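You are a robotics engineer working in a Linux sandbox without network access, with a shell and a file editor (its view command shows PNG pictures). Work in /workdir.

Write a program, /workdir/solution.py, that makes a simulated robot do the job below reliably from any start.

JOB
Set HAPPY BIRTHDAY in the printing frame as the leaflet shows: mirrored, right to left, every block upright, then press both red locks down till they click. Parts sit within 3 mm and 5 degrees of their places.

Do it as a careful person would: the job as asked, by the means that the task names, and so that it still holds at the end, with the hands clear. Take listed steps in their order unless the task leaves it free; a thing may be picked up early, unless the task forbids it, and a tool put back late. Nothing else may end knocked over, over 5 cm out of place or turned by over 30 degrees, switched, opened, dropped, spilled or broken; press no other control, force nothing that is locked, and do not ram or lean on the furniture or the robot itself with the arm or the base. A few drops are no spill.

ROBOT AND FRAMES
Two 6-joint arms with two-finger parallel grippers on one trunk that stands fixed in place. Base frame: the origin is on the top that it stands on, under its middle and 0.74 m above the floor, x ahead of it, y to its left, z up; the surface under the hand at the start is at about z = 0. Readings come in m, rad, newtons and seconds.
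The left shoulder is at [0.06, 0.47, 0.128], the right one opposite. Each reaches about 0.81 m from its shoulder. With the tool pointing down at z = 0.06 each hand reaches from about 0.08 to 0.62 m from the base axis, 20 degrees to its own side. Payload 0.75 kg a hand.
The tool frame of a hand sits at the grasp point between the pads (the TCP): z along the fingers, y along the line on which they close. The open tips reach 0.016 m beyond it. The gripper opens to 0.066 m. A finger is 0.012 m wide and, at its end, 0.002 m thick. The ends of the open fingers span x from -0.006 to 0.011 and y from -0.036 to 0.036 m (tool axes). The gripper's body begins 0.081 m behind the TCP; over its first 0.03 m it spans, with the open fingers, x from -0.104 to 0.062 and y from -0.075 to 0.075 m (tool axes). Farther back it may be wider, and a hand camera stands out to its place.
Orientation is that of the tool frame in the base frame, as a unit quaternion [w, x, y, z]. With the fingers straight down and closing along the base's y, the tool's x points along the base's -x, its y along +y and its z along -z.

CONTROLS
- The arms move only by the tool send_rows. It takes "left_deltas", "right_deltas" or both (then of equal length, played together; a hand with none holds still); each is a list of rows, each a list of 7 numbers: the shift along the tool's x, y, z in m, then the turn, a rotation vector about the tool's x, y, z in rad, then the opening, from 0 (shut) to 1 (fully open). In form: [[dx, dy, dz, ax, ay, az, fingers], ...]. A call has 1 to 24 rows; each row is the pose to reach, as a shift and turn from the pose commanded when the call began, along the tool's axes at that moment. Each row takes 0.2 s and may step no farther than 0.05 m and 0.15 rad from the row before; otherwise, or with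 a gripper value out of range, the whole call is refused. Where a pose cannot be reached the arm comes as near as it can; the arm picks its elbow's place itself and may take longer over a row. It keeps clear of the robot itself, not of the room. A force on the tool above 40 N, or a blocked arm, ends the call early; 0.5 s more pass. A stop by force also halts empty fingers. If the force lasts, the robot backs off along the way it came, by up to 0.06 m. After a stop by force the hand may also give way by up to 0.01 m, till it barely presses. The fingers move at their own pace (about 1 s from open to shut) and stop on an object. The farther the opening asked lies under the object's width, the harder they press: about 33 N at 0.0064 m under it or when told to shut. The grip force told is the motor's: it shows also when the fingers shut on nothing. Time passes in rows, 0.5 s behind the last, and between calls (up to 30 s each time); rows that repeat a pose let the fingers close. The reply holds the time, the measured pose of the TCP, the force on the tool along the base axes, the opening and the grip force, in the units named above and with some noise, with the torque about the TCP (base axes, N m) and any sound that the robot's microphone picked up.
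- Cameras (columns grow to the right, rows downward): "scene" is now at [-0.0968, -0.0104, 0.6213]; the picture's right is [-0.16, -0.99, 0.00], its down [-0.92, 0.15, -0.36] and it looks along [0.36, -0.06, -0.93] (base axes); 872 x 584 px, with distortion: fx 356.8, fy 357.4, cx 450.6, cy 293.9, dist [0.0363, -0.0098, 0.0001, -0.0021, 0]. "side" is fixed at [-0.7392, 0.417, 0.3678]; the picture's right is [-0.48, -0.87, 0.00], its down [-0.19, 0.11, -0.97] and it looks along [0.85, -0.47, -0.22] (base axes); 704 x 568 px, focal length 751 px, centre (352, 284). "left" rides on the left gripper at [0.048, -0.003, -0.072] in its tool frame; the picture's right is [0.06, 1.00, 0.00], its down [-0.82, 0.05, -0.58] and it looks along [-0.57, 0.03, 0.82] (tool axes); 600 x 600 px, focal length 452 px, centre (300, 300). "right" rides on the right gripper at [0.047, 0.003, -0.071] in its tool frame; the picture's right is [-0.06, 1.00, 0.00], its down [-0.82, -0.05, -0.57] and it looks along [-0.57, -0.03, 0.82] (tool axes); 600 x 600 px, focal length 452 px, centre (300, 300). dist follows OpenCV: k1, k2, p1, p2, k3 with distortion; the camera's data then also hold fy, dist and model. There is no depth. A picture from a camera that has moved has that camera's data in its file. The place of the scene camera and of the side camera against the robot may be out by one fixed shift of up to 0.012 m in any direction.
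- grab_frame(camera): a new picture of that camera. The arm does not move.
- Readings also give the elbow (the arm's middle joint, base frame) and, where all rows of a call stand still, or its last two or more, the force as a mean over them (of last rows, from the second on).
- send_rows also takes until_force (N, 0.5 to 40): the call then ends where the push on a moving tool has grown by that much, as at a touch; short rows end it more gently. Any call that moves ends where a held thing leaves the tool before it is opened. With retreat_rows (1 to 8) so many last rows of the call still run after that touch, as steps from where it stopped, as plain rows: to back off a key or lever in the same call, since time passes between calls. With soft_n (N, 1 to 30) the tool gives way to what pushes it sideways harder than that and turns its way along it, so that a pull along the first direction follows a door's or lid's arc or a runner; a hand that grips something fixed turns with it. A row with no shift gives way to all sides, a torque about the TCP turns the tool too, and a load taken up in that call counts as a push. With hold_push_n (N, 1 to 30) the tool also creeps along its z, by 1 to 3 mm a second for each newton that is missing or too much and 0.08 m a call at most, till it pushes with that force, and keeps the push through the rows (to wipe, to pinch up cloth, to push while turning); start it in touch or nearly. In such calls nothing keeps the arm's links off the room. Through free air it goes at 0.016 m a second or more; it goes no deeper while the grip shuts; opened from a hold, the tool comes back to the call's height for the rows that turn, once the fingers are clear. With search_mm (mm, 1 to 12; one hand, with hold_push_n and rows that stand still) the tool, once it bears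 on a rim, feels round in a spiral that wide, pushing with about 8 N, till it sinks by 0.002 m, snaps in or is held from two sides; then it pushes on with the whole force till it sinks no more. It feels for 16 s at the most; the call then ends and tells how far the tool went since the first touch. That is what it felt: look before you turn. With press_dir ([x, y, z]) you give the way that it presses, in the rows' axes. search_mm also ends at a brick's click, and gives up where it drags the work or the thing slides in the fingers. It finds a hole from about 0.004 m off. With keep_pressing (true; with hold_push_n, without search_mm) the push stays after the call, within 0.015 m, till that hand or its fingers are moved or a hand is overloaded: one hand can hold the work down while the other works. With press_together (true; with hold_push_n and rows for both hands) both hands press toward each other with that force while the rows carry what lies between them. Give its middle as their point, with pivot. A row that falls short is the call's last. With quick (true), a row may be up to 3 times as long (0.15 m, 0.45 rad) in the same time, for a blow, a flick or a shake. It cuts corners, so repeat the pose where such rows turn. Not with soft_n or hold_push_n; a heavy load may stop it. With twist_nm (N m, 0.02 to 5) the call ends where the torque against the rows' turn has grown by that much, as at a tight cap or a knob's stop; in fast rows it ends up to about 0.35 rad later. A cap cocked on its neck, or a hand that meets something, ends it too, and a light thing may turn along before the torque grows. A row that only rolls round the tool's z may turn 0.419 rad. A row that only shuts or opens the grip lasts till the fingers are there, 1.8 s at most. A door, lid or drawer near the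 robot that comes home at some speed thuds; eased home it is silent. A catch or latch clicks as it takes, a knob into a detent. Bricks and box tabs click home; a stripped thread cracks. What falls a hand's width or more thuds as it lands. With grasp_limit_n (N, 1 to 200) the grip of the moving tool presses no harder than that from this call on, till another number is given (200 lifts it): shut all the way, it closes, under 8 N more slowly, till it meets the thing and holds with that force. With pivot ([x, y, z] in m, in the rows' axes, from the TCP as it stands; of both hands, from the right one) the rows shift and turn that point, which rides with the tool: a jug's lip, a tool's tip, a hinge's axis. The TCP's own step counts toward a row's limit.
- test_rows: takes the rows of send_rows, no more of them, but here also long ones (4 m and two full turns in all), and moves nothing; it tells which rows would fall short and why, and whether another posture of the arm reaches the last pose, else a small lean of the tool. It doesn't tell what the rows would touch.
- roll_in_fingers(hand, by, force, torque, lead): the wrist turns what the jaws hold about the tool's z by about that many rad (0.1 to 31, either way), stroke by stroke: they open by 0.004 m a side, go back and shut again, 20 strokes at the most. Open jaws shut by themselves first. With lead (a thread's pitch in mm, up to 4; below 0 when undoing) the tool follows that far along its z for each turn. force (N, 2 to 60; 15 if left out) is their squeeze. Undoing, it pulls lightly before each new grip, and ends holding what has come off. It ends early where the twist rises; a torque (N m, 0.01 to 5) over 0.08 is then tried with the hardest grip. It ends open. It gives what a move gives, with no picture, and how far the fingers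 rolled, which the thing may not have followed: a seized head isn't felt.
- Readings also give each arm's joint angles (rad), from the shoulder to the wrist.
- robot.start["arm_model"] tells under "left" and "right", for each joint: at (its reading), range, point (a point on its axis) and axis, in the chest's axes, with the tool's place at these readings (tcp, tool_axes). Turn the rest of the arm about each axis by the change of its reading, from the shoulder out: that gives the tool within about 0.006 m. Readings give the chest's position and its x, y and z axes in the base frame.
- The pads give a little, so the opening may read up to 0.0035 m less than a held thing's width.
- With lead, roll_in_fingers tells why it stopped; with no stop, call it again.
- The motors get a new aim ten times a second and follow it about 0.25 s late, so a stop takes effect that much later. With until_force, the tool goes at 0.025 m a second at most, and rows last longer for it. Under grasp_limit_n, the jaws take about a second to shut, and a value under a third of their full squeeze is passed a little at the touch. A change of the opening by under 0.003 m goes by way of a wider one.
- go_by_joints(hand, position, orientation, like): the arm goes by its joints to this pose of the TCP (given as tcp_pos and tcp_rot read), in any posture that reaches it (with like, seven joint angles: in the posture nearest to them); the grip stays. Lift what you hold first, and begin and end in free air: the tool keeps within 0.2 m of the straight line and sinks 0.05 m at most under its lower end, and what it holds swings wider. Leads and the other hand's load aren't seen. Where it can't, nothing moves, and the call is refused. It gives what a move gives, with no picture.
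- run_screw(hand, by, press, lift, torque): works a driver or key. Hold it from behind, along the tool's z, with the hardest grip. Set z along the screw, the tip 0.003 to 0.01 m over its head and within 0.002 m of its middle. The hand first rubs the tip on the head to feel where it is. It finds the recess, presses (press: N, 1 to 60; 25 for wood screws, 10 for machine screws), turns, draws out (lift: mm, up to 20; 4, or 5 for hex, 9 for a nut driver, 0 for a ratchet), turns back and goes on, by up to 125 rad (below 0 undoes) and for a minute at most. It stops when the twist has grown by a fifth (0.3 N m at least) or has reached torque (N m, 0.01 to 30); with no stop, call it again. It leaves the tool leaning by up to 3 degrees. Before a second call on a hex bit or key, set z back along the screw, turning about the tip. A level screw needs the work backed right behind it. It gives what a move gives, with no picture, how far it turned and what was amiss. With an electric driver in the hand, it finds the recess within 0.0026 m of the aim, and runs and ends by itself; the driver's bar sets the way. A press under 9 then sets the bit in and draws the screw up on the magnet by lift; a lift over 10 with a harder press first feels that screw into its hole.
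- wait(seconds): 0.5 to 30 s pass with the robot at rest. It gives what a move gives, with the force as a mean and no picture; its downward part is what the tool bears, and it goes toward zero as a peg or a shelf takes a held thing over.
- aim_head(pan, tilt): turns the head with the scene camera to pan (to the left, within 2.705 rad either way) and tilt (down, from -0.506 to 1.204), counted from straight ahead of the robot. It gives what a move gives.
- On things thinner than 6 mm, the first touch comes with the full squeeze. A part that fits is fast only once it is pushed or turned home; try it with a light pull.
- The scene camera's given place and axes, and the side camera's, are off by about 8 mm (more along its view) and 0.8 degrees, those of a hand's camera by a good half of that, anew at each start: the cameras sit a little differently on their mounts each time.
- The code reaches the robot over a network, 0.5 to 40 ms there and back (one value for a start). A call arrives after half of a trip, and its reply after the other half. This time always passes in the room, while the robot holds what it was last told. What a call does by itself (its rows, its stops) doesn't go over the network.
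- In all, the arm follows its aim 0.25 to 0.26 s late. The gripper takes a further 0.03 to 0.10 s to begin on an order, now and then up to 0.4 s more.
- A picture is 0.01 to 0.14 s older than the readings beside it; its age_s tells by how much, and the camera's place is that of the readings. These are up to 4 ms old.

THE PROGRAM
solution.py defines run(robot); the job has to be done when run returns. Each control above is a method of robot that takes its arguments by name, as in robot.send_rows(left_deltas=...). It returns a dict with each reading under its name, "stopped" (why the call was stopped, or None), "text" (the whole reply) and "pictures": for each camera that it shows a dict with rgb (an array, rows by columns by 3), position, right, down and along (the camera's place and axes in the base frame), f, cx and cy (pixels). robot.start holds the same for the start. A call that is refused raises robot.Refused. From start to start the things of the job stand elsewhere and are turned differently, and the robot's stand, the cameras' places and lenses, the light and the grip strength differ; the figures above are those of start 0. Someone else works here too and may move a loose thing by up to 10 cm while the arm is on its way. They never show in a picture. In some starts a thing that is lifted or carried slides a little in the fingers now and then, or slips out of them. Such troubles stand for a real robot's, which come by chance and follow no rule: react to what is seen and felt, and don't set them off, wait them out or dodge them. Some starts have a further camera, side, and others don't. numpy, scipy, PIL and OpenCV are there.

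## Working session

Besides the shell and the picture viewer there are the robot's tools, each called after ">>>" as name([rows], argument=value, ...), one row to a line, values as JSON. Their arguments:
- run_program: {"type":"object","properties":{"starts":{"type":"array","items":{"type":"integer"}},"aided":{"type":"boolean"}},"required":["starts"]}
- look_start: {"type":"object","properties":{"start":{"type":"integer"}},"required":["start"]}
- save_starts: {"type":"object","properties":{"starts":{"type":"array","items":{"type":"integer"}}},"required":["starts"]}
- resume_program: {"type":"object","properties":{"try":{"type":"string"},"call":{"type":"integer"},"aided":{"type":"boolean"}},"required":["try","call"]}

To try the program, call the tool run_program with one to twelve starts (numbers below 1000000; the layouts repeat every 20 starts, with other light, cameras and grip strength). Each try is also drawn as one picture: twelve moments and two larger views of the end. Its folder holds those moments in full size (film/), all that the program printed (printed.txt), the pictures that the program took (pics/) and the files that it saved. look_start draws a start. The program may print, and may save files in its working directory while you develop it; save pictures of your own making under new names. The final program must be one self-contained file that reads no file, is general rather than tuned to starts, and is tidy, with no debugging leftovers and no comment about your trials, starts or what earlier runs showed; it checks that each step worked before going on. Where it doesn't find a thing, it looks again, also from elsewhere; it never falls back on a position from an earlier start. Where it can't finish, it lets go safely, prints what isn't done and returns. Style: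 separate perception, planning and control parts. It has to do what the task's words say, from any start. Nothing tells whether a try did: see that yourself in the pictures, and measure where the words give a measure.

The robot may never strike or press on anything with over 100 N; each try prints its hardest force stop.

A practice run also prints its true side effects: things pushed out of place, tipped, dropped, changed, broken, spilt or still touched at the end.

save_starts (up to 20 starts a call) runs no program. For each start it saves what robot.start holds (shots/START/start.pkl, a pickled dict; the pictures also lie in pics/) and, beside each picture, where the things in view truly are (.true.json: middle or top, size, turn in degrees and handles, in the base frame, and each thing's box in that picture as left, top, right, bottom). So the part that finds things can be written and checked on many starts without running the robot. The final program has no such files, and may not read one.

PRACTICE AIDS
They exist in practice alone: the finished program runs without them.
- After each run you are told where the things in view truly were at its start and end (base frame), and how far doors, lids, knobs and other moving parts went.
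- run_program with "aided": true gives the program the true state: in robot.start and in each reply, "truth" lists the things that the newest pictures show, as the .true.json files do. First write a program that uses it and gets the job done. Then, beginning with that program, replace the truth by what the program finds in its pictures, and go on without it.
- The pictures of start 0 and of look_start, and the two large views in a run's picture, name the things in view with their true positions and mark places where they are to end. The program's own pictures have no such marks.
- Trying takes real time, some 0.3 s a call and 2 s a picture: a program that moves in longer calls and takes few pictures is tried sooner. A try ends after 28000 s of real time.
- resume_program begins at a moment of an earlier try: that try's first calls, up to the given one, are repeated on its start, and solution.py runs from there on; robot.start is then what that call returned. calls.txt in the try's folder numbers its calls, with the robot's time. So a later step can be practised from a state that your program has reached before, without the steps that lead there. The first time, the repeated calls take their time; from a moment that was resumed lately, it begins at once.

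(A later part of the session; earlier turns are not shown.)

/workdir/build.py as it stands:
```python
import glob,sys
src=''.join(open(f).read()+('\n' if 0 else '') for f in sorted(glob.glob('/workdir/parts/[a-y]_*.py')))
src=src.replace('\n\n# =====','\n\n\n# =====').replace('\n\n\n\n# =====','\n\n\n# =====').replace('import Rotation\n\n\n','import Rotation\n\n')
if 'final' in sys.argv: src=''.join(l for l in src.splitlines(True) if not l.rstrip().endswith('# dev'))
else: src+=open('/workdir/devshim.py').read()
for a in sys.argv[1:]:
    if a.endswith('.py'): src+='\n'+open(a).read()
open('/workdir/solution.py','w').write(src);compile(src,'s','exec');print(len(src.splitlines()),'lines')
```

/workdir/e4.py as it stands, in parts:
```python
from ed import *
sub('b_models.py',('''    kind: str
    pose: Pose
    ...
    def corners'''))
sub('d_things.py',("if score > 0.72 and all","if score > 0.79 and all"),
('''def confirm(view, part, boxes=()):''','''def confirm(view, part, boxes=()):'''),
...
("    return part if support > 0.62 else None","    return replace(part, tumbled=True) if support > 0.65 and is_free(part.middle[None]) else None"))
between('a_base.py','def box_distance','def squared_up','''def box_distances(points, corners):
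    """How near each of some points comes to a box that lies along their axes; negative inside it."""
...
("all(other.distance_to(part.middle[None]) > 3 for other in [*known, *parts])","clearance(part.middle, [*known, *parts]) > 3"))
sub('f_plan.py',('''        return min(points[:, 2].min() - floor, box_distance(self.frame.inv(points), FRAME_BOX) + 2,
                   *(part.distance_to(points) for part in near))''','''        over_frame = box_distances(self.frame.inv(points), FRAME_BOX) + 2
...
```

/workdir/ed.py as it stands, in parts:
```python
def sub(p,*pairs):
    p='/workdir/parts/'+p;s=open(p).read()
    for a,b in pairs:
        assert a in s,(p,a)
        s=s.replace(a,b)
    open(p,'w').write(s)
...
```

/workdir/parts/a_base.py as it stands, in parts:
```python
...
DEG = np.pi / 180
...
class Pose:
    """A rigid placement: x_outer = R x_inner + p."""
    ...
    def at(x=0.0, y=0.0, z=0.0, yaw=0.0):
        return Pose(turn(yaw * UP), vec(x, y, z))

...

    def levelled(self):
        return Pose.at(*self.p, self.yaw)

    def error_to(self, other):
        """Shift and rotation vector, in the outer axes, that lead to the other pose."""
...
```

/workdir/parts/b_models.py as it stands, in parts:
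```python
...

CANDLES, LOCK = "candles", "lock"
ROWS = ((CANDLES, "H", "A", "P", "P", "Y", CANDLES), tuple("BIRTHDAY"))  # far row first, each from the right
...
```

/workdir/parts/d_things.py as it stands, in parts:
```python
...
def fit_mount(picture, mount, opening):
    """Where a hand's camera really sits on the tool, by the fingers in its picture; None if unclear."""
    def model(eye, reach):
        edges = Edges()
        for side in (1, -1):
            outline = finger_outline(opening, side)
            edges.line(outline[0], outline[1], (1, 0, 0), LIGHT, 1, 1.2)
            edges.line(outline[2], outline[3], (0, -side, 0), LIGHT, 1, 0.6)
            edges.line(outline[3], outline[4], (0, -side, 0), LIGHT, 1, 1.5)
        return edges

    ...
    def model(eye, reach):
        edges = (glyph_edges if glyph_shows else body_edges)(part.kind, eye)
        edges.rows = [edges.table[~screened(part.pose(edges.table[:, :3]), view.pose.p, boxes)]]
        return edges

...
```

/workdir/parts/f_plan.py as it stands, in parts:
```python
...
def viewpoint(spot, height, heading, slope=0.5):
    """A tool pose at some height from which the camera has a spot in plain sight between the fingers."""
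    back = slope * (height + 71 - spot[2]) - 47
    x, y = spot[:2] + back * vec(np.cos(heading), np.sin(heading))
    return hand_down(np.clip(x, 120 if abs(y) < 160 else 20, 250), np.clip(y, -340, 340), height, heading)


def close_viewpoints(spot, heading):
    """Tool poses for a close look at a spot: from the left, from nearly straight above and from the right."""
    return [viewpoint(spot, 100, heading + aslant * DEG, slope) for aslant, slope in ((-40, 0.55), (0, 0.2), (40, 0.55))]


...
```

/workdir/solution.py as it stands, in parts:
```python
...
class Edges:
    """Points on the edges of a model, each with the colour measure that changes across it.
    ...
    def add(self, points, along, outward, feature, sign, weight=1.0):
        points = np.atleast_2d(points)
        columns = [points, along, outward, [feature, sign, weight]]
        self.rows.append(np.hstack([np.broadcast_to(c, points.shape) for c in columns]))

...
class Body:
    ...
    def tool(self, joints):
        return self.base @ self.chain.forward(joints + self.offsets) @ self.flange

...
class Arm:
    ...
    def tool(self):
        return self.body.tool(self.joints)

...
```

```bash
cd /workdir && cat parts/h_job.py
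```

```text
# ======================================================================================================
# The job
# ======================================================================================================

SURVEY_HEIGHT = 160.0
ENTRY_HEIGHT = 20.0  # of a part's foot, just over the channel's rim
ENTRY_GAP = 4.5  # between a part and its neighbour as it is lowered
SNUG = 1.8  # how far a block is pushed on after it has met its neighbour
MOST_STEPS, MOST_SETBACKS = 30, 30  # for one slot; for the whole job


class Job:
    def __init__(self, robot):
        self.robot = robot
        self.arms = [Arm(robot, "left"), Arm(robot, "right")]
        self.arm = self.arms[0]  # the one at work; the other rests
        self.slots = lay_out()
        self.loose = []
        self.vacated = []  # where parts have stood: level spots to put one down on
        self.last_seen = {}  # by kind: where a part was when it was last handled
        self.mishaps = []  # the tool poses at which taking a part or putting it down has failed
        self.unchecked = False  # whether all that is set needs a look before the work goes on

    @property
    def frame(self):
        return self.arm.frame

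    @property
    def set_parts(self):
        return [slot.part.within(self.frame) for slot in self.slots if slot.part]

    def surroundings(self, arm, but=None):
        set_parts = [slot.part.within(arm.frame) for slot in self.slots if slot.part]
        return Surroundings(arm.frame, set_parts + [part for part in self.loose if part is not but])

    def use(self, arm):
        if arm is not self.arm:
            self.arm.park()
            self.arm = arm
        return arm

    def arm_for(self, spot):
        return self.use(self.arms[int(spot[1] < 0)] if abs(spot[1]) > 40 else self.arm)

    # ---- getting to know the table -------------------------------------------------------------------

    def scene(self):
        picture = self.robot.grab_frame(camera="scene")["pictures"]["scene"]
        return View(picture, white=white_of(picture))

    def prepare(self):
        for arm in self.arms:
            x, y, z = arm.tool.p
            arm.move(Pose(arm.tool.R, vec(200, arm.sign * max(330, abs(y)), max(z, 220))), give=30)
            arm.move(rest_pose(arm.sign), give=30)
            arm.park()
        scene = self.scene()
        spots, frame = search_spots(scene), next(iter(spot_frames(scene)), None)
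        for arm in self.arms:
            seen = self.calibrate(self.use(arm), frame or self.locate_frame(arm))
            if arm is not self.arms[0] and np.linalg.norm(seen.p - frame.p) < 55:  # else it has been moved
                note("base", degs((frame.inv @ seen).step))  # dev
                arm.body.base, seen = frame @ seen.inv, frame
            frame = arm.frame = seen
            for spot in spots:
                if spot[1] * arm.sign > 0:
                    self.survey_from(spot)

    def locate_frame(self, arm, guesses=()):
        """The frame's pose, as a hand sees it from high over the middle of the table."""
        for x, y in [guess.p[:2] for guess in guesses] + [(170, 0), (240, 0), (120, 0), (200, 60), (200, -60)]:
            arm.travel(viewpoint(vec(x, y, 0), SURVEY_HEIGHT, arm.heading))
            view = arm.look()
            fit = find_frame(view, guesses, [part.corners for part in self.set_parts + self.loose])
            if fit:
                return Pose.at(*fit.pose.p[:2], 0, fit.pose.yaw)
        raise Setback("the printing frame isn't in sight")

    def calibrate(self, arm, frame):
        """Find the camera's mount by the fingers, then the joints' errors and the frame's pose by the frame."""
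        given_mount, mounts, sightings = arm.body.mount, [], []
        for number in range(16):
            arm.travel(calibration_pose(frame, arm.sign, number))
            picture = arm.snap()
            mount = fit_mount(picture, given_mount, arm.width)
            if mount:
                mounts.append((given_mount.inv @ mount).step)
                arm.body.mount = given_mount @ Pose.from_step(np.median(mounts, 0))
            view = arm.view_of(picture)
            fit = find_frame(view, [frame] if sightings else [])
            if not fit:
                frame = self.locate_frame(arm) if number % 4 in (0, 3) else frame
                continue
            if np.linalg.norm(fit.pose.p - frame.p) > 12:  # it has been moved, so the earlier sightings are void
                sightings = []
            sightings.append((arm.joints, view.pose.inv @ fit.pose, fit.information))
            body, seen, misfit = calibrate(arm.body, sightings)
            note("calib", len(sightings), len(mounts), body.offsets / DEG, body.flange.p, seen.p, seen.yaw / DEG, misfit)  # dev
            if misfit > 1.5:
                sightings = []
                continue
            arm.body, frame = body, seen
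            if len(sightings) >= 4 and len(mounts) >= 2:
                return frame
        raise Setback(f"the {arm.side} hand's camera doesn't make out the frame")

    def survey(self, view):
        """Bring the list of loose parts up to date with a picture."""
        def unaffected(part):
            top = part.pose(full_height(part.kind) * UP)
            return part.tumbled or not in_plain_sight(view, top) and clearance(part.middle, seen) > 3

        seen = find_parts(view, self.set_parts + [part for part in self.loose if part.tumbled])
        self.loose = [part for part in self.loose if unaffected(part)] + seen

    def survey_from(self, spot):
        arm = self.arm_for(spot)
        arm.travel(viewpoint(spot, SURVEY_HEIGHT, arm.heading))
        view = arm.look()
        self.survey(view)
        return view

    def examine(self, kind, spot):
        """Look closely, from three sides, for a part that lies at a spot in whatever way."""
        views = []
        for pose in close_viewpoints(spot, self.arm.heading):
            self.arm.travel(pose)
            views.append(self.arm.look())
        part = read_tumbled(views, kind, spot, self.set_parts + self.loose)
        if part:
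            self.loose.append(part)

    def misses(self, kind):
        """Whether a part of a kind that is still to be set isn't known."""
        wanted = sum(slot.kind == kind and not slot.part for slot in self.slots)
        return sum(part.kind == kind for part in self.loose) < wanted

    def places_to_look(self, kind):
        """Round where a part was last handled, then wherever the head sees wood, then everywhere."""
        if kind in self.last_seen:
            yield from self.last_seen[kind] + vec((0, 0, 0), (80, 0, 0), (-80, 0, 0), (0, 100, 0), (0, -100, 0))
        self.arm.park()
        yield from sorted(search_spots(self.scene()), key=lambda spot: -spot[1] * self.arm.sign)
        yield from sweep_spots()

    def find(self, kind):
        """Search till every part of a kind that is still to be set is known, upright or not."""
        places, examined = self.places_to_look(kind), []
        likely = [self.last_seen[kind]] if kind in self.last_seen else []
        while self.misses(kind):
            place = next(places, None)
            if place is None:
                raise Setback(f"the {kind} is nowhere in sight")
            view = self.survey_from(place)
            if self.misses(kind):
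                known = [part.corners for part in self.set_parts + self.loose]
                known += [self.frame(BAR_BOX), *dot_solids(self.frame)]
                for spot in spot_bodies(view.behind(known, grow=2), kind) + likely:
                    if self.misses(kind) and all(np.linalg.norm((spot - old)[:2]) > 12 for old in examined):
                        examined.append(spot)
                        self.examine(kind, spot)

    def watch(self, arm):
        """Look at the frame, and at the part in the fingers if there is one."""
        view, tool, things = arm.look(), arm.tool, self.set_parts + self.loose
        if arm.load:
            seen = fit_held(view, arm.load.within(tool), tool, self.frame)
            if not seen:
                raise Setback(f"the {arm.load.kind} isn't held as it should be")
            arm.load, things = seen.within(tool.inv), things + [seen]
        fit = fit_frame(view, self.frame, [part.corners for part in things])
        if not fit:
            raise Setback("the frame doesn't show where it was")
        arm.frame = fit.pose
        return view

    def sits_well(self, view, slot):
        """Measure the part in a slot anew, if the picture shows it; whether it is in its place."""
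        neighbours = [other.part.within(self.frame) for other in self.slots if other.part and other is not slot]
        boxes = [(part.pose, part_corners(part.kind)) for part in neighbours if slot.kind == LOCK]
        foot = FRAME_FLOOR + (LOCK_TRAVEL if slot.kind == LOCK and not slot.pressed else 0)
        expected = Part(slot.kind, self.frame @ Pose.at(slot.place.p[0], slot.part.pose.p[1], foot))
        seen = confirm(view, expected, boxes + [(self.frame, FRAME_BOX)])
        note("SET", str(slot), seen and degs((slot.place.inv @ self.frame.inv @ seen.pose).step))  # dev
        if seen:
            slot.part = seen.within(self.frame.inv)
        return seen is not None and slot.holds(slot.part)

    def inspect(self, slots):
        """Look at some filled slots, the doubtful ones twice; whether all sit well.

        A part that doesn't sit well no longer counts as set, nor do those after it in its row.
        """
        doubtful = list(slots)
        for (height, aslant), slot in itertools.product(((100, 0), (75, 15 * DEG)), slots):
            if slot in doubtful:
                spot = self.frame(vec(0.2 * slot.place.p[0], slot.place.p[1], FRAME_FLOOR + GLYPH_TOP))
                self.arm.travel(viewpoint(spot, height, self.arm.heading + self.frame.yaw / 2 + aslant))
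                view = self.watch(self.arm)
                for other in list(doubtful):
                    in_sight = other is slot or in_plain_sight(view, self.frame(other.place(GLYPH_TOP * UP)))
                    if in_sight and self.sits_well(view, other):
                        doubtful.remove(other)
        for faulty in doubtful:
            row = [slot for slot in self.slots if slot.row == faulty.row and slot.part]
            if faulty in row and not any(slot.pressed for slot in row):
                print(f"The {faulty} doesn't sit right.")
                for slot in row[row.index(faulty):]:
                    self.loose.append(slot.part.within(self.frame))
                    slot.part = None
        return not doubtful

    # ---- taking and setting a part -------------------------------------------------------------------

    @contextmanager
    def attempt(self, tool):
        """Note a tool pose as a mishap unless what is done at it works."""
        self.mishaps.append(tool)
        yield
        self.mishaps.pop()

    def spots_for(self, arm, part):
        """Where an arm could put a part down."""
        others = [other for other in self.loose if other is not part]
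        return free_spots(arm, self.vacated or [np.r_[part.middle[:2], part.bottom]], others)

    def plan(self, arms, part, slot):
        """Straight into the slot if there is one and a way, else by a detour over a free spot."""
        around = {arm: self.surroundings(arm, part) for arm in arms}
        direct = (plan for arm in arms if slot for plan in setting_plans(arm, part, slot, around[arm]))
        detours = (plan for arm in arms for plan in detour_plans(arm, part, self.spots_for(arm, part), around[arm]))
        plan = best_plan(direct, part, self.mishaps) or best_plan(detours, part, self.mishaps)
        if not plan:
            self.loose.remove(part)
            raise Setback(f"the {part.kind} can't be gripped as it seems to lie")
        note("plan", part.kind, plan.arm.side, plan.cost, plan.opening, "lean", np.arccos(-plan.held.R[2, 2]) / DEG, plan.detour and degs(plan.detour.step))  # dev
        return plan

    def lost_sight_of(self, part):
        """The setback for a part that isn't seen as expected, after a closer look at its place."""
        if self.misses(part.kind):
            self.examine(part.kind, part.middle)
        return Setback(f"the {part.kind} no longer lies as it did")

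    def approach(self, part, slot):
        """Take a hand near a part for a fresh look; the part as it then shows, and the plan for it."""
        plan = self.plan(self.arms, part, slot)
        arm, grasp = self.use(plan.arm), part.pose @ plan.held.inv
        if part.tumbled:
            self.loose.remove(part)
            self.examine(part.kind, part.middle)
        else:
            with self.attempt(grasp):
                arm.travel(backed(grasp, 70))
            self.survey(arm.look())
        again = [new for new in self.loose if new.kind == part.kind and np.linalg.norm(new.middle - part.middle) < 20]
        if not again:
            raise self.lost_sight_of(part)
        return again[0], self.plan([arm], again[0], slot)

    def take(self, part, plan):
        """Measure a part from just over it and shut the fingers on it; the part as it lay."""
        arm, grasp = plan.arm, part.pose @ plan.held.inv
        if part.tumbled or plan.detour:
            arm.travel(backed(grasp, 70))
        arm.opening = plan.opening
        arm.move(backed(grasp, 23))
        seen = confirm(arm.look(), part)
        self.loose.remove(part)
        if not seen:
            raise self.lost_sight_of(part)
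        resting, askew = squared_up(seen.pose.R)
        part = seen.turned_to(resting) if askew < 5 * DEG else seen
        grasp = part.pose @ plan.held.inv
        arm.settle(backed(grasp, 23), (2.5, (plan.opening - plan.width) / 6, 4, 2, 2, 2))
        arm.move(grasp, pace=GENTLE, give=5)
        arm.settle(grasp, (1.2, 1.2, 0.9, 1.5, 1.5, 1.5))
        held = arm.tool.inv @ part.pose
        arm.grip()
        note("  width", arm.width, arm.reading[arm.side + "_grasp_force"], held.p)  # dev
        if abs(arm.width - plan.width) > (9 if plan.detour else 2.5):
            raise Setback(f"the fingers didn't get hold of the {part.kind}")
        arm.load = Part(part.kind, Pose(plan.held.R, plan.held.p + (held.p - plan.held.p) * (1, 0, 1)))
        return part

    def pick(self, part, slot):
        """Take a part up; the plan by which it is held."""
        self.last_seen[part.kind] = part.middle
        part, plan = self.approach(part, slot)
        with self.attempt(part.pose @ plan.held.inv):
            part = self.take(part, plan)
        if part.bottom < TRAY_TOP + 2.5 and part.pose.tilt < DEG and not on_frame(part, self.frame, 30):
            self.vacated.append(np.r_[part.middle[:2], part.bottom])
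        self.lift(plan.arm)
        return plan

    def lift(self, arm):
        bottom = arm.load.within(arm.tool).bottom
        arm.move(arm.tool.shifted(UP * max(CARRY_HEIGHT - bottom, 10 if bottom < 38 else 0)), pace=GENTLE, give=12)

    def put_down(self, arm, pose):
        part, tool = Part(arm.load.kind, pose), pose @ arm.load.pose.inv
        with self.attempt(tool):
            arm.move(tool.shifted(UP * (CARRY_HEIGHT - part.bottom)))
            arm.sink(tool)
        arm.let_go(arm.width + 10)
        resting = part.turned_to(squared_up(pose.R)[0])
        resting = resting.within(Pose.at(z=part.bottom - resting.bottom))
        self.loose.append(replace(resting, tumbled=resting.pose.tilt > DEG))
        self.last_seen[part.kind] = resting.middle
        arm.move(backed(arm.tool, 35), pace=GENTLE)

    def insert(self, arm, slot):
        """Lower the held part into the channel beside its place, push it home, let go and look at it."""
        def tool_for(aside, z):
            return self.frame @ Pose.at(slot.place.p[0], slot.place.p[1] + aside, z) @ arm.load.pose.inv

        def foot():
            return arm.load.within(self.frame.inv @ arm.tool).pose.p - slot.place.p + FRAME_FLOOR * UP

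        is_lock, clicks = slot.kind == LOCK, arm.clicks
        gap, gap_tolerance = (0.0, 0.55) if is_lock else (ENTRY_GAP - 1, 2.0)
        arm.move(tool_for(gap + 3 if is_lock else ENTRY_GAP, CARRY_HEIGHT))
        self.watch(arm)
        home = tool_for(0, FRAME_FLOOR)
        if strain(arm.body, home) == np.inf or self.surroundings(arm).room(home, arm.width, FRAME_TOP - 0.5) < -1:
            raise Setback(f"the {slot.kind} has slid too far in the fingers")
        arm.settle(tool_for(gap + 3 if is_lock else ENTRY_GAP, CARRY_HEIGHT), (2, 2, 4, 2, 2, 2))
        for _ in range(4):
            arm.move(tool_for(gap + 3 if is_lock else ENTRY_GAP, ENTRY_HEIGHT), pace=GENTLE)
            self.watch(arm)
            arm.settle(tool_for(gap, ENTRY_HEIGHT), (gap_tolerance, 0.45, 2.0, 1.0, 1.5, 0.6))
            aside = foot()[1]
            arm.move(tool_for(aside, 12.0), pace=CREEP)
            note("  entered", foot())  # dev
            if foot()[2] < 14.5:
                break
        else:
            raise Setback(f"the {slot.kind} doesn't go into the channel")
        if is_lock:
            arm.move(tool_for(0, FRAME_FLOOR + LOCK_TRAVEL), pace=CREEP)
        else:
            arm.move(tool_for(aside, FRAME_FLOOR + 0.8), tool_for(-SNUG, FRAME_FLOOR + 0.8), pace=CREEP)
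        note("  home", foot(), arm.reading[arm.side + "_force"])  # dev
        slot.part, slot.pressed = arm.load.within(self.frame.inv @ arm.tool), is_lock and arm.clicks > clicks
        arm.let_go(DEPTH + 9)
        arm.move(arm.rise_to(58), pace=GENTLE)
        if not self.sits_well(self.watch(arm), slot):
            self.inspect([slot])

    def bring(self, part, slot=None):
        """Put a part into a slot, or else down on a free spot in a way that makes it easier to set."""
        plan = self.pick(part, slot)
        if plan.detour:
            self.put_down(plan.arm, plan.detour)
        else:
            self.insert(plan.arm, slot)

    def press(self, slot):
        """Press a lock down with the shut fingers, harder and harder, till it clicks."""
        def tips_at(height):
            tips = hand_down(*slot.part.pose.p[:2], FRAME_FLOOR + LOCK_HEIGHT + height, arm.heading)
            return self.frame @ tips @ Pose.at(*-PAD_END)

        def proud():
            return (self.frame.inv @ arm.tool)(PAD_END)[2] - FRAME_FLOOR - LOCK_HEIGHT

        arm = self.use(self.arms[0])
        arm.travel(tips_at(30))
        self.watch(arm)
        arm.opening = 0.0
        arm.move(tips_at(10), pace=CREEP)
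        arm.settle(tips_at(10), (1, 1.5, 2, 2, 2, 2))
        clicks = arm.clicks
        arm.move(tips_at(0), pace=CREEP)
        while arm.clicks == clicks and arm.reading[f"{arm.side}_force"][2] < 25:
            if proud() < -3:
                raise Setback(f"the fingers missed the {slot}")
            arm.send([arm.commanded.shifted(-2.5 * UP)] * 3)
            note("  pressing", (self.frame.inv @ arm.tool)(PAD_END), arm.reading[f"{arm.side}_force"])  # dev
        note("PRESSED", arm.clicks - clicks, proud())  # dev
        slot.pressed = arm.clicks > clicks or proud() < LOCK_TRAVEL / 3
        arm.move(tips_at(30), pace=GENTLE)
        if not slot.pressed:
            raise Setback(f"the {slot} doesn't go down")

    # ---- the whole of it -----------------------------------------------------------------------------

    def free_hand(self):
        """Take the hand up and put down what it holds."""
        arm = self.arm
        if arm.load:
            self.last_seen[arm.load.kind] = arm.load.within(arm.tool).middle
        if arm.width < 8:
            arm.load = None
        elif arm.opening == 0 and not arm.load:
            arm.let_go(min(arm.width + 9, FULL_OPENING))
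        arm.move(arm.rise_to(55), pace=GENTLE, give=20)
        arm.restate_command()
        if arm.load:
            ways = [(cost + aversion(pose @ arm.load.pose.inv, self.mishaps), pose)
                    for spot in self.spots_for(arm, arm.load.within(arm.tool))
                    for cost, pose in ways_down(arm, arm.load, spot, self.frame)]
            for cost, pose in sorted(ways, key=lambda way: way[0]):
                if cost < np.inf and arm.reaches(pose @ arm.load.pose.inv):
                    return self.put_down(arm, pose)
            raise Setback(f"there is no way to put the {arm.load.kind} down")

    def next_slot(self):
        """The first slot without its part, or else the first lock that isn't pressed."""
        empty = [slot for slot in self.slots if not slot.part]
        return next(iter(empty + [slot for slot in self.slots if slot.kind == LOCK and not slot.pressed]), None)

    def inspect_all(self):
        sound = self.inspect([slot for slot in self.slots if slot.part])
        self.unchecked = False
        return sound

    def step(self, slot):
        """Take one step toward finishing a slot. What lies loose on the frame is cleared off it first."""
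        self.find(slot.kind)
        in_the_way = [part for part in self.loose if on_frame(part, self.frame)]
        if in_the_way:
            self.bring(max(in_the_way, key=lambda part: (part.tumbled, part.bottom > 12, part.middle[1])))
        elif self.unchecked:
            self.inspect_all()
        elif slot.part:
            self.press(slot)
        else:
            parts = [part for part in self.loose if part.kind == slot.kind]
            self.bring(min(parts, key=lambda part: (not part.tumbled, part.middle[1])), slot)
            self.unchecked = slot is self.slots[-3] and slot.part is not None

    def work(self):
        self.prepare()
        setbacks, shaken = 0, False
        while slot := self.next_slot():
            if slot.steps >= MOST_STEPS or setbacks >= MOST_SETBACKS:
                raise Setback(f"the {slot} doesn't work out")
            slot.steps += 1
            try:
                if shaken:
                    self.free_hand()
                    self.arm.frame = self.locate_frame(self.arm, [self.frame])
                    shaken = False
                self.step(slot)
            except Setback as setback:
                print(f"{slot}: {setback}")
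                note("SETBACK", str(slot), setback)  # dev
                setbacks, shaken, self.unchecked = setbacks + 1, True, True
        if not self.inspect_all():
            print("The last look leaves a doubt whether all sits well.")

    def finish(self):
        """Take the hand back to rest, empty, and tell how far the job has come."""
        for _ in range(3):
            try:
                self.free_hand()
                self.arm.park()
                break
            except Setback as setback:
                print(f"The {self.arm.side} hand isn't back at rest: {setback}")
        undone = [f"set the {slot}" for slot in self.slots if not slot.part]
        undone += [f"press the {slot}" for slot in self.slots if slot.kind == LOCK and not slot.pressed]
        print("Not done: " + "; ".join(undone) if undone else "Both rows are set and locked.")


def run(robot):
    job = Job(robot)
    try:
        job.work()
    except Setback as setback:
        print(f"Giving up: {setback}")
    job.finish()
```

```bash
cd /workdir && python3 build.py final && awk 'length>120{print FILENAME":"FNR": "length}' solution.py; python3 -m pyflakes solution.py 2>&1 | head; python3 - <<'E'
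import ast,re,collections
src=open('/workdir/solution.py').read()
t=ast.parse(src)
names=collections.Counter(re.findall(r'[A-Za-z_]\w*',src))
defs=set()
for n in ast.walk(t):
    if isinstance(n,(ast.FunctionDef,ast.ClassDef)): defs.add(n.name)
    if isinstance(n,ast.Name) and isinstance(n.ctx,ast.Store): defs.add(n.id)
    if isinstance(n,ast.Attribute) and isinstance(n.ctx,ast.Store): defs.add(n.attr)
    if isinstance(n,(ast.Import,ast.ImportFrom)):
        for a in n.names: defs.add(a.asname or a.name)
print([d for d in defs if names[d]<2])
# unused locals / args
for f in ast.walk(t):
    if isinstance(f,ast.FunctionDef):
        st={n.id for n in ast.walk(f) if isinstance(n,ast.Name) and isinstance(n.ctx,ast.Store)}|{a.arg for a in f.args.args}
        ld={n.id for n in ast.walk(f) if isinstance(n,ast.Name) and isinstance(n.ctx,ast.Load)}
        u=st-ld-{'_','self'}
        if u: print(f.name,u)
E
grep -n "note(\|TRACE\|degs" solution.py | head; cat devshim.py; cat ed.py
```

```text
1928 lines
solution.py:1089: 121
python3.13: No module named pyflakes
['run', '__matmul__', '__str__', 'levelled', '__call__']
model {'reach', 'eye'}
model {'reach'}
prepare {'x'}


# ---- development only
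import pickle as _pk, traceback as _tb
TRACE, CALLS = [], []
np.set_printoptions(precision=2, suppress=True, linewidth=250)
def degs(s): return np.r_[s[:3], s[3:] / DEG]
def _fmt(a):
    if isinstance(a, (float, np.floating)): return "%.2f" % a
    if isinstance(a, np.ndarray): return "[" + " ".join("%.1f" % x for x in a.ravel()) + "]"
    if isinstance(a, (list, tuple)): return "(" + " ".join(_fmt(x) for x in a) + ")"
    return str(a)
NOTES = []
def note(*a):
    NOTES.append("%d: " % len(CALLS) + " ".join(_fmt(x) for x in a))
    if globals().get("ECHO"): print(NOTES[-1])
class Recorder:
    def __init__(s, robot): s._r = robot; s.start = robot.start; s.Refused = robot.Refused; s.count = 0
    def __getattr__(s, name):
        def call(**kw):
            try: r = getattr(s._r, name)(**kw)
            except s.Refused as e:
                CALLS.append((name, kw, dict(refused=str(e)))); raise
            s.count += 1
            keep = dict(r)
            if keep.get("pictures"): keep["pictures"] = {k: {**p, "rgb": cv2.imencode(".png", p["rgb"])[1]} for k, p in keep["pictures"].items()} if not globals().get("ECHO") else None
            CALLS.append((name, kw, keep)); return r
        return call
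_run = run
def run(robot):
    try: _run(Recorder(robot))
    except Exception: _tb.print_exc(); print(_tb.format_exc()[-1500:])
    if not globals().get("ECHO"):
        _pk.dump(dict(start=dict(robot.start), calls=CALLS, trace=TRACE), open("rec.pkl", "wb")); open("notes.txt", "w").write("\n".join(NOTES) + "\n")
class Resumed:
    """replays the first calls of a recorded run, then goes on with the live robot"""
    def __init__(s, live, run, upto):
        d = _pk.load(open("/workdir/runs/%s/rec.pkl" % run, "rb")); s.start = d["start"]; s.calls = d["calls"][:upto]; s.k = 0; s.live = live; s.Refused = live.Refused
    def __getattr__(s, name):
        def call(**kw):
            if s.k >= len(s.calls): return getattr(s.live, name)(**kw)
            n, k, r = s.calls[s.k]; s.k += 1
            assert n == name, ("diverged", s.k, n, name)
            if "refused" in r: raise s.Refused(r["refused"])
            r = dict(r)
            if r.get("pictures"): r["pictures"] = {c: {**p, "rgb": cv2.imdecode(p["rgb"], 1)} for c, p in r["pictures"].items()}
            return r
        return call
def sub(p,*pairs):
    p='/workdir/parts/'+p;s=open(p).read()
    for a,b in pairs:
        assert a in s,(p,a)
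        s=s.replace(a,b)
    open(p,'w').write(s)
def between(p,a,b,new):
    p='/workdir/parts/'+p;s=open(p).read();i=s.index(a);j=s.index(b,i) if b else len(s)
    open(p,'w').write(s[:i]+new+s[j:])
```

```bash
cd /workdir && cp -r parts parts_v4 && python3 - <<'E'
from ed import *
sub('a_base.py',('''    def levelled(self):
        return Pose.at(*self.p, self.yaw)

''',''))
sub('b_models.py',('CANDLES, LOCK = "candles", "lock"','CANDLES, LOCK = "candle block", "lock"'))
sub('d_things.py',('''    def model(eye, reach):
        edges = Edges()
        for side in (1, -1):''','''    def model(*_):
        edges = Edges()
        for side in (1, -1):'''),
('''    def model(eye, reach):
        edges = (glyph_edges''','''    def model(eye, _):
        edges = (glyph_edges'''))
sub('f_plan.py',('''    return [viewpoint(spot, 100, heading + aslant * DEG, slope) for aslant, slope in ((-40, 0.55), (0, 0.2), (40, 0.55))]''',
'''    ways = ((-40, 0.55), (0, 0.2), (40, 0.55))
    return [viewpoint(spot, 100, heading + aslant * DEG, slope) for aslant, slope in ways]'''))
sub('h_job.py',("x, y, z = arm.tool.p\n","_, y, z = arm.tool.p\n"))
E
python3 build.py final && awk 'length>120{print FILENAME":"FNR": "length}' solution.py; grep -n '"candles"' parts/*.py; python3 -c "import solution; print('ok')"; grep -n "^# ====" -B3 solution.py | head -60
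```

```text
1926 lines
ok
16-from scipy.optimize import least_squares
17-from scipy.spatial.transform import Rotation
18-
19:# ======================================================================================================
20-# Geometry
21:# ======================================================================================================
--
111-    return turn(axis / np.sinc(angle / np.pi)) @ R, angle
112-
113-
114:# ======================================================================================================
--
116-#
117-# The frame and every part have their origin under their middle. x points to the top of the letters,
118-# y to the left (toward the locks), z up.
119:# ======================================================================================================
--
286-    return (FINGER + (0, opening / 2, 0)) * (1, side, 1)
287-
288-
289:# ======================================================================================================
290-# Perception: pictures and the fitting of edge models
291:# ======================================================================================================
--
473-    return Fit(pose, sum(match.seen for match in matches), sum(match.hits(pose) for match in matches), information)
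474-
475-
476:# ======================================================================================================
477-# Perception: fingers, frame and parts
478:# ======================================================================================================
--
910-    return replace(least_turned(part), tumbled=True)
911-
912-
913:# ======================================================================================================
914-# Perception: where the hands really are
915:# ======================================================================================================
--
1007-    return *unpack(best), np.linalg.norm(misfits(best)[:, :3], axis=1).max()
1008-
1009-
1010:# ======================================================================================================
1011-# Planning
1012:# ======================================================================================================
--
1272-    return next((plan for plan in ranked if cost(plan) < np.inf and all(map(plan.arm.reaches, tools(plan)))), None)
1273-
1274-
1275:# ======================================================================================================
1276-# Control
1277:# ======================================================================================================
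--
1460-        self.send([self.commanded])
1461-
1462-
1463:# ======================================================================================================
1464-# The job
1465:# ======================================================================================================
```

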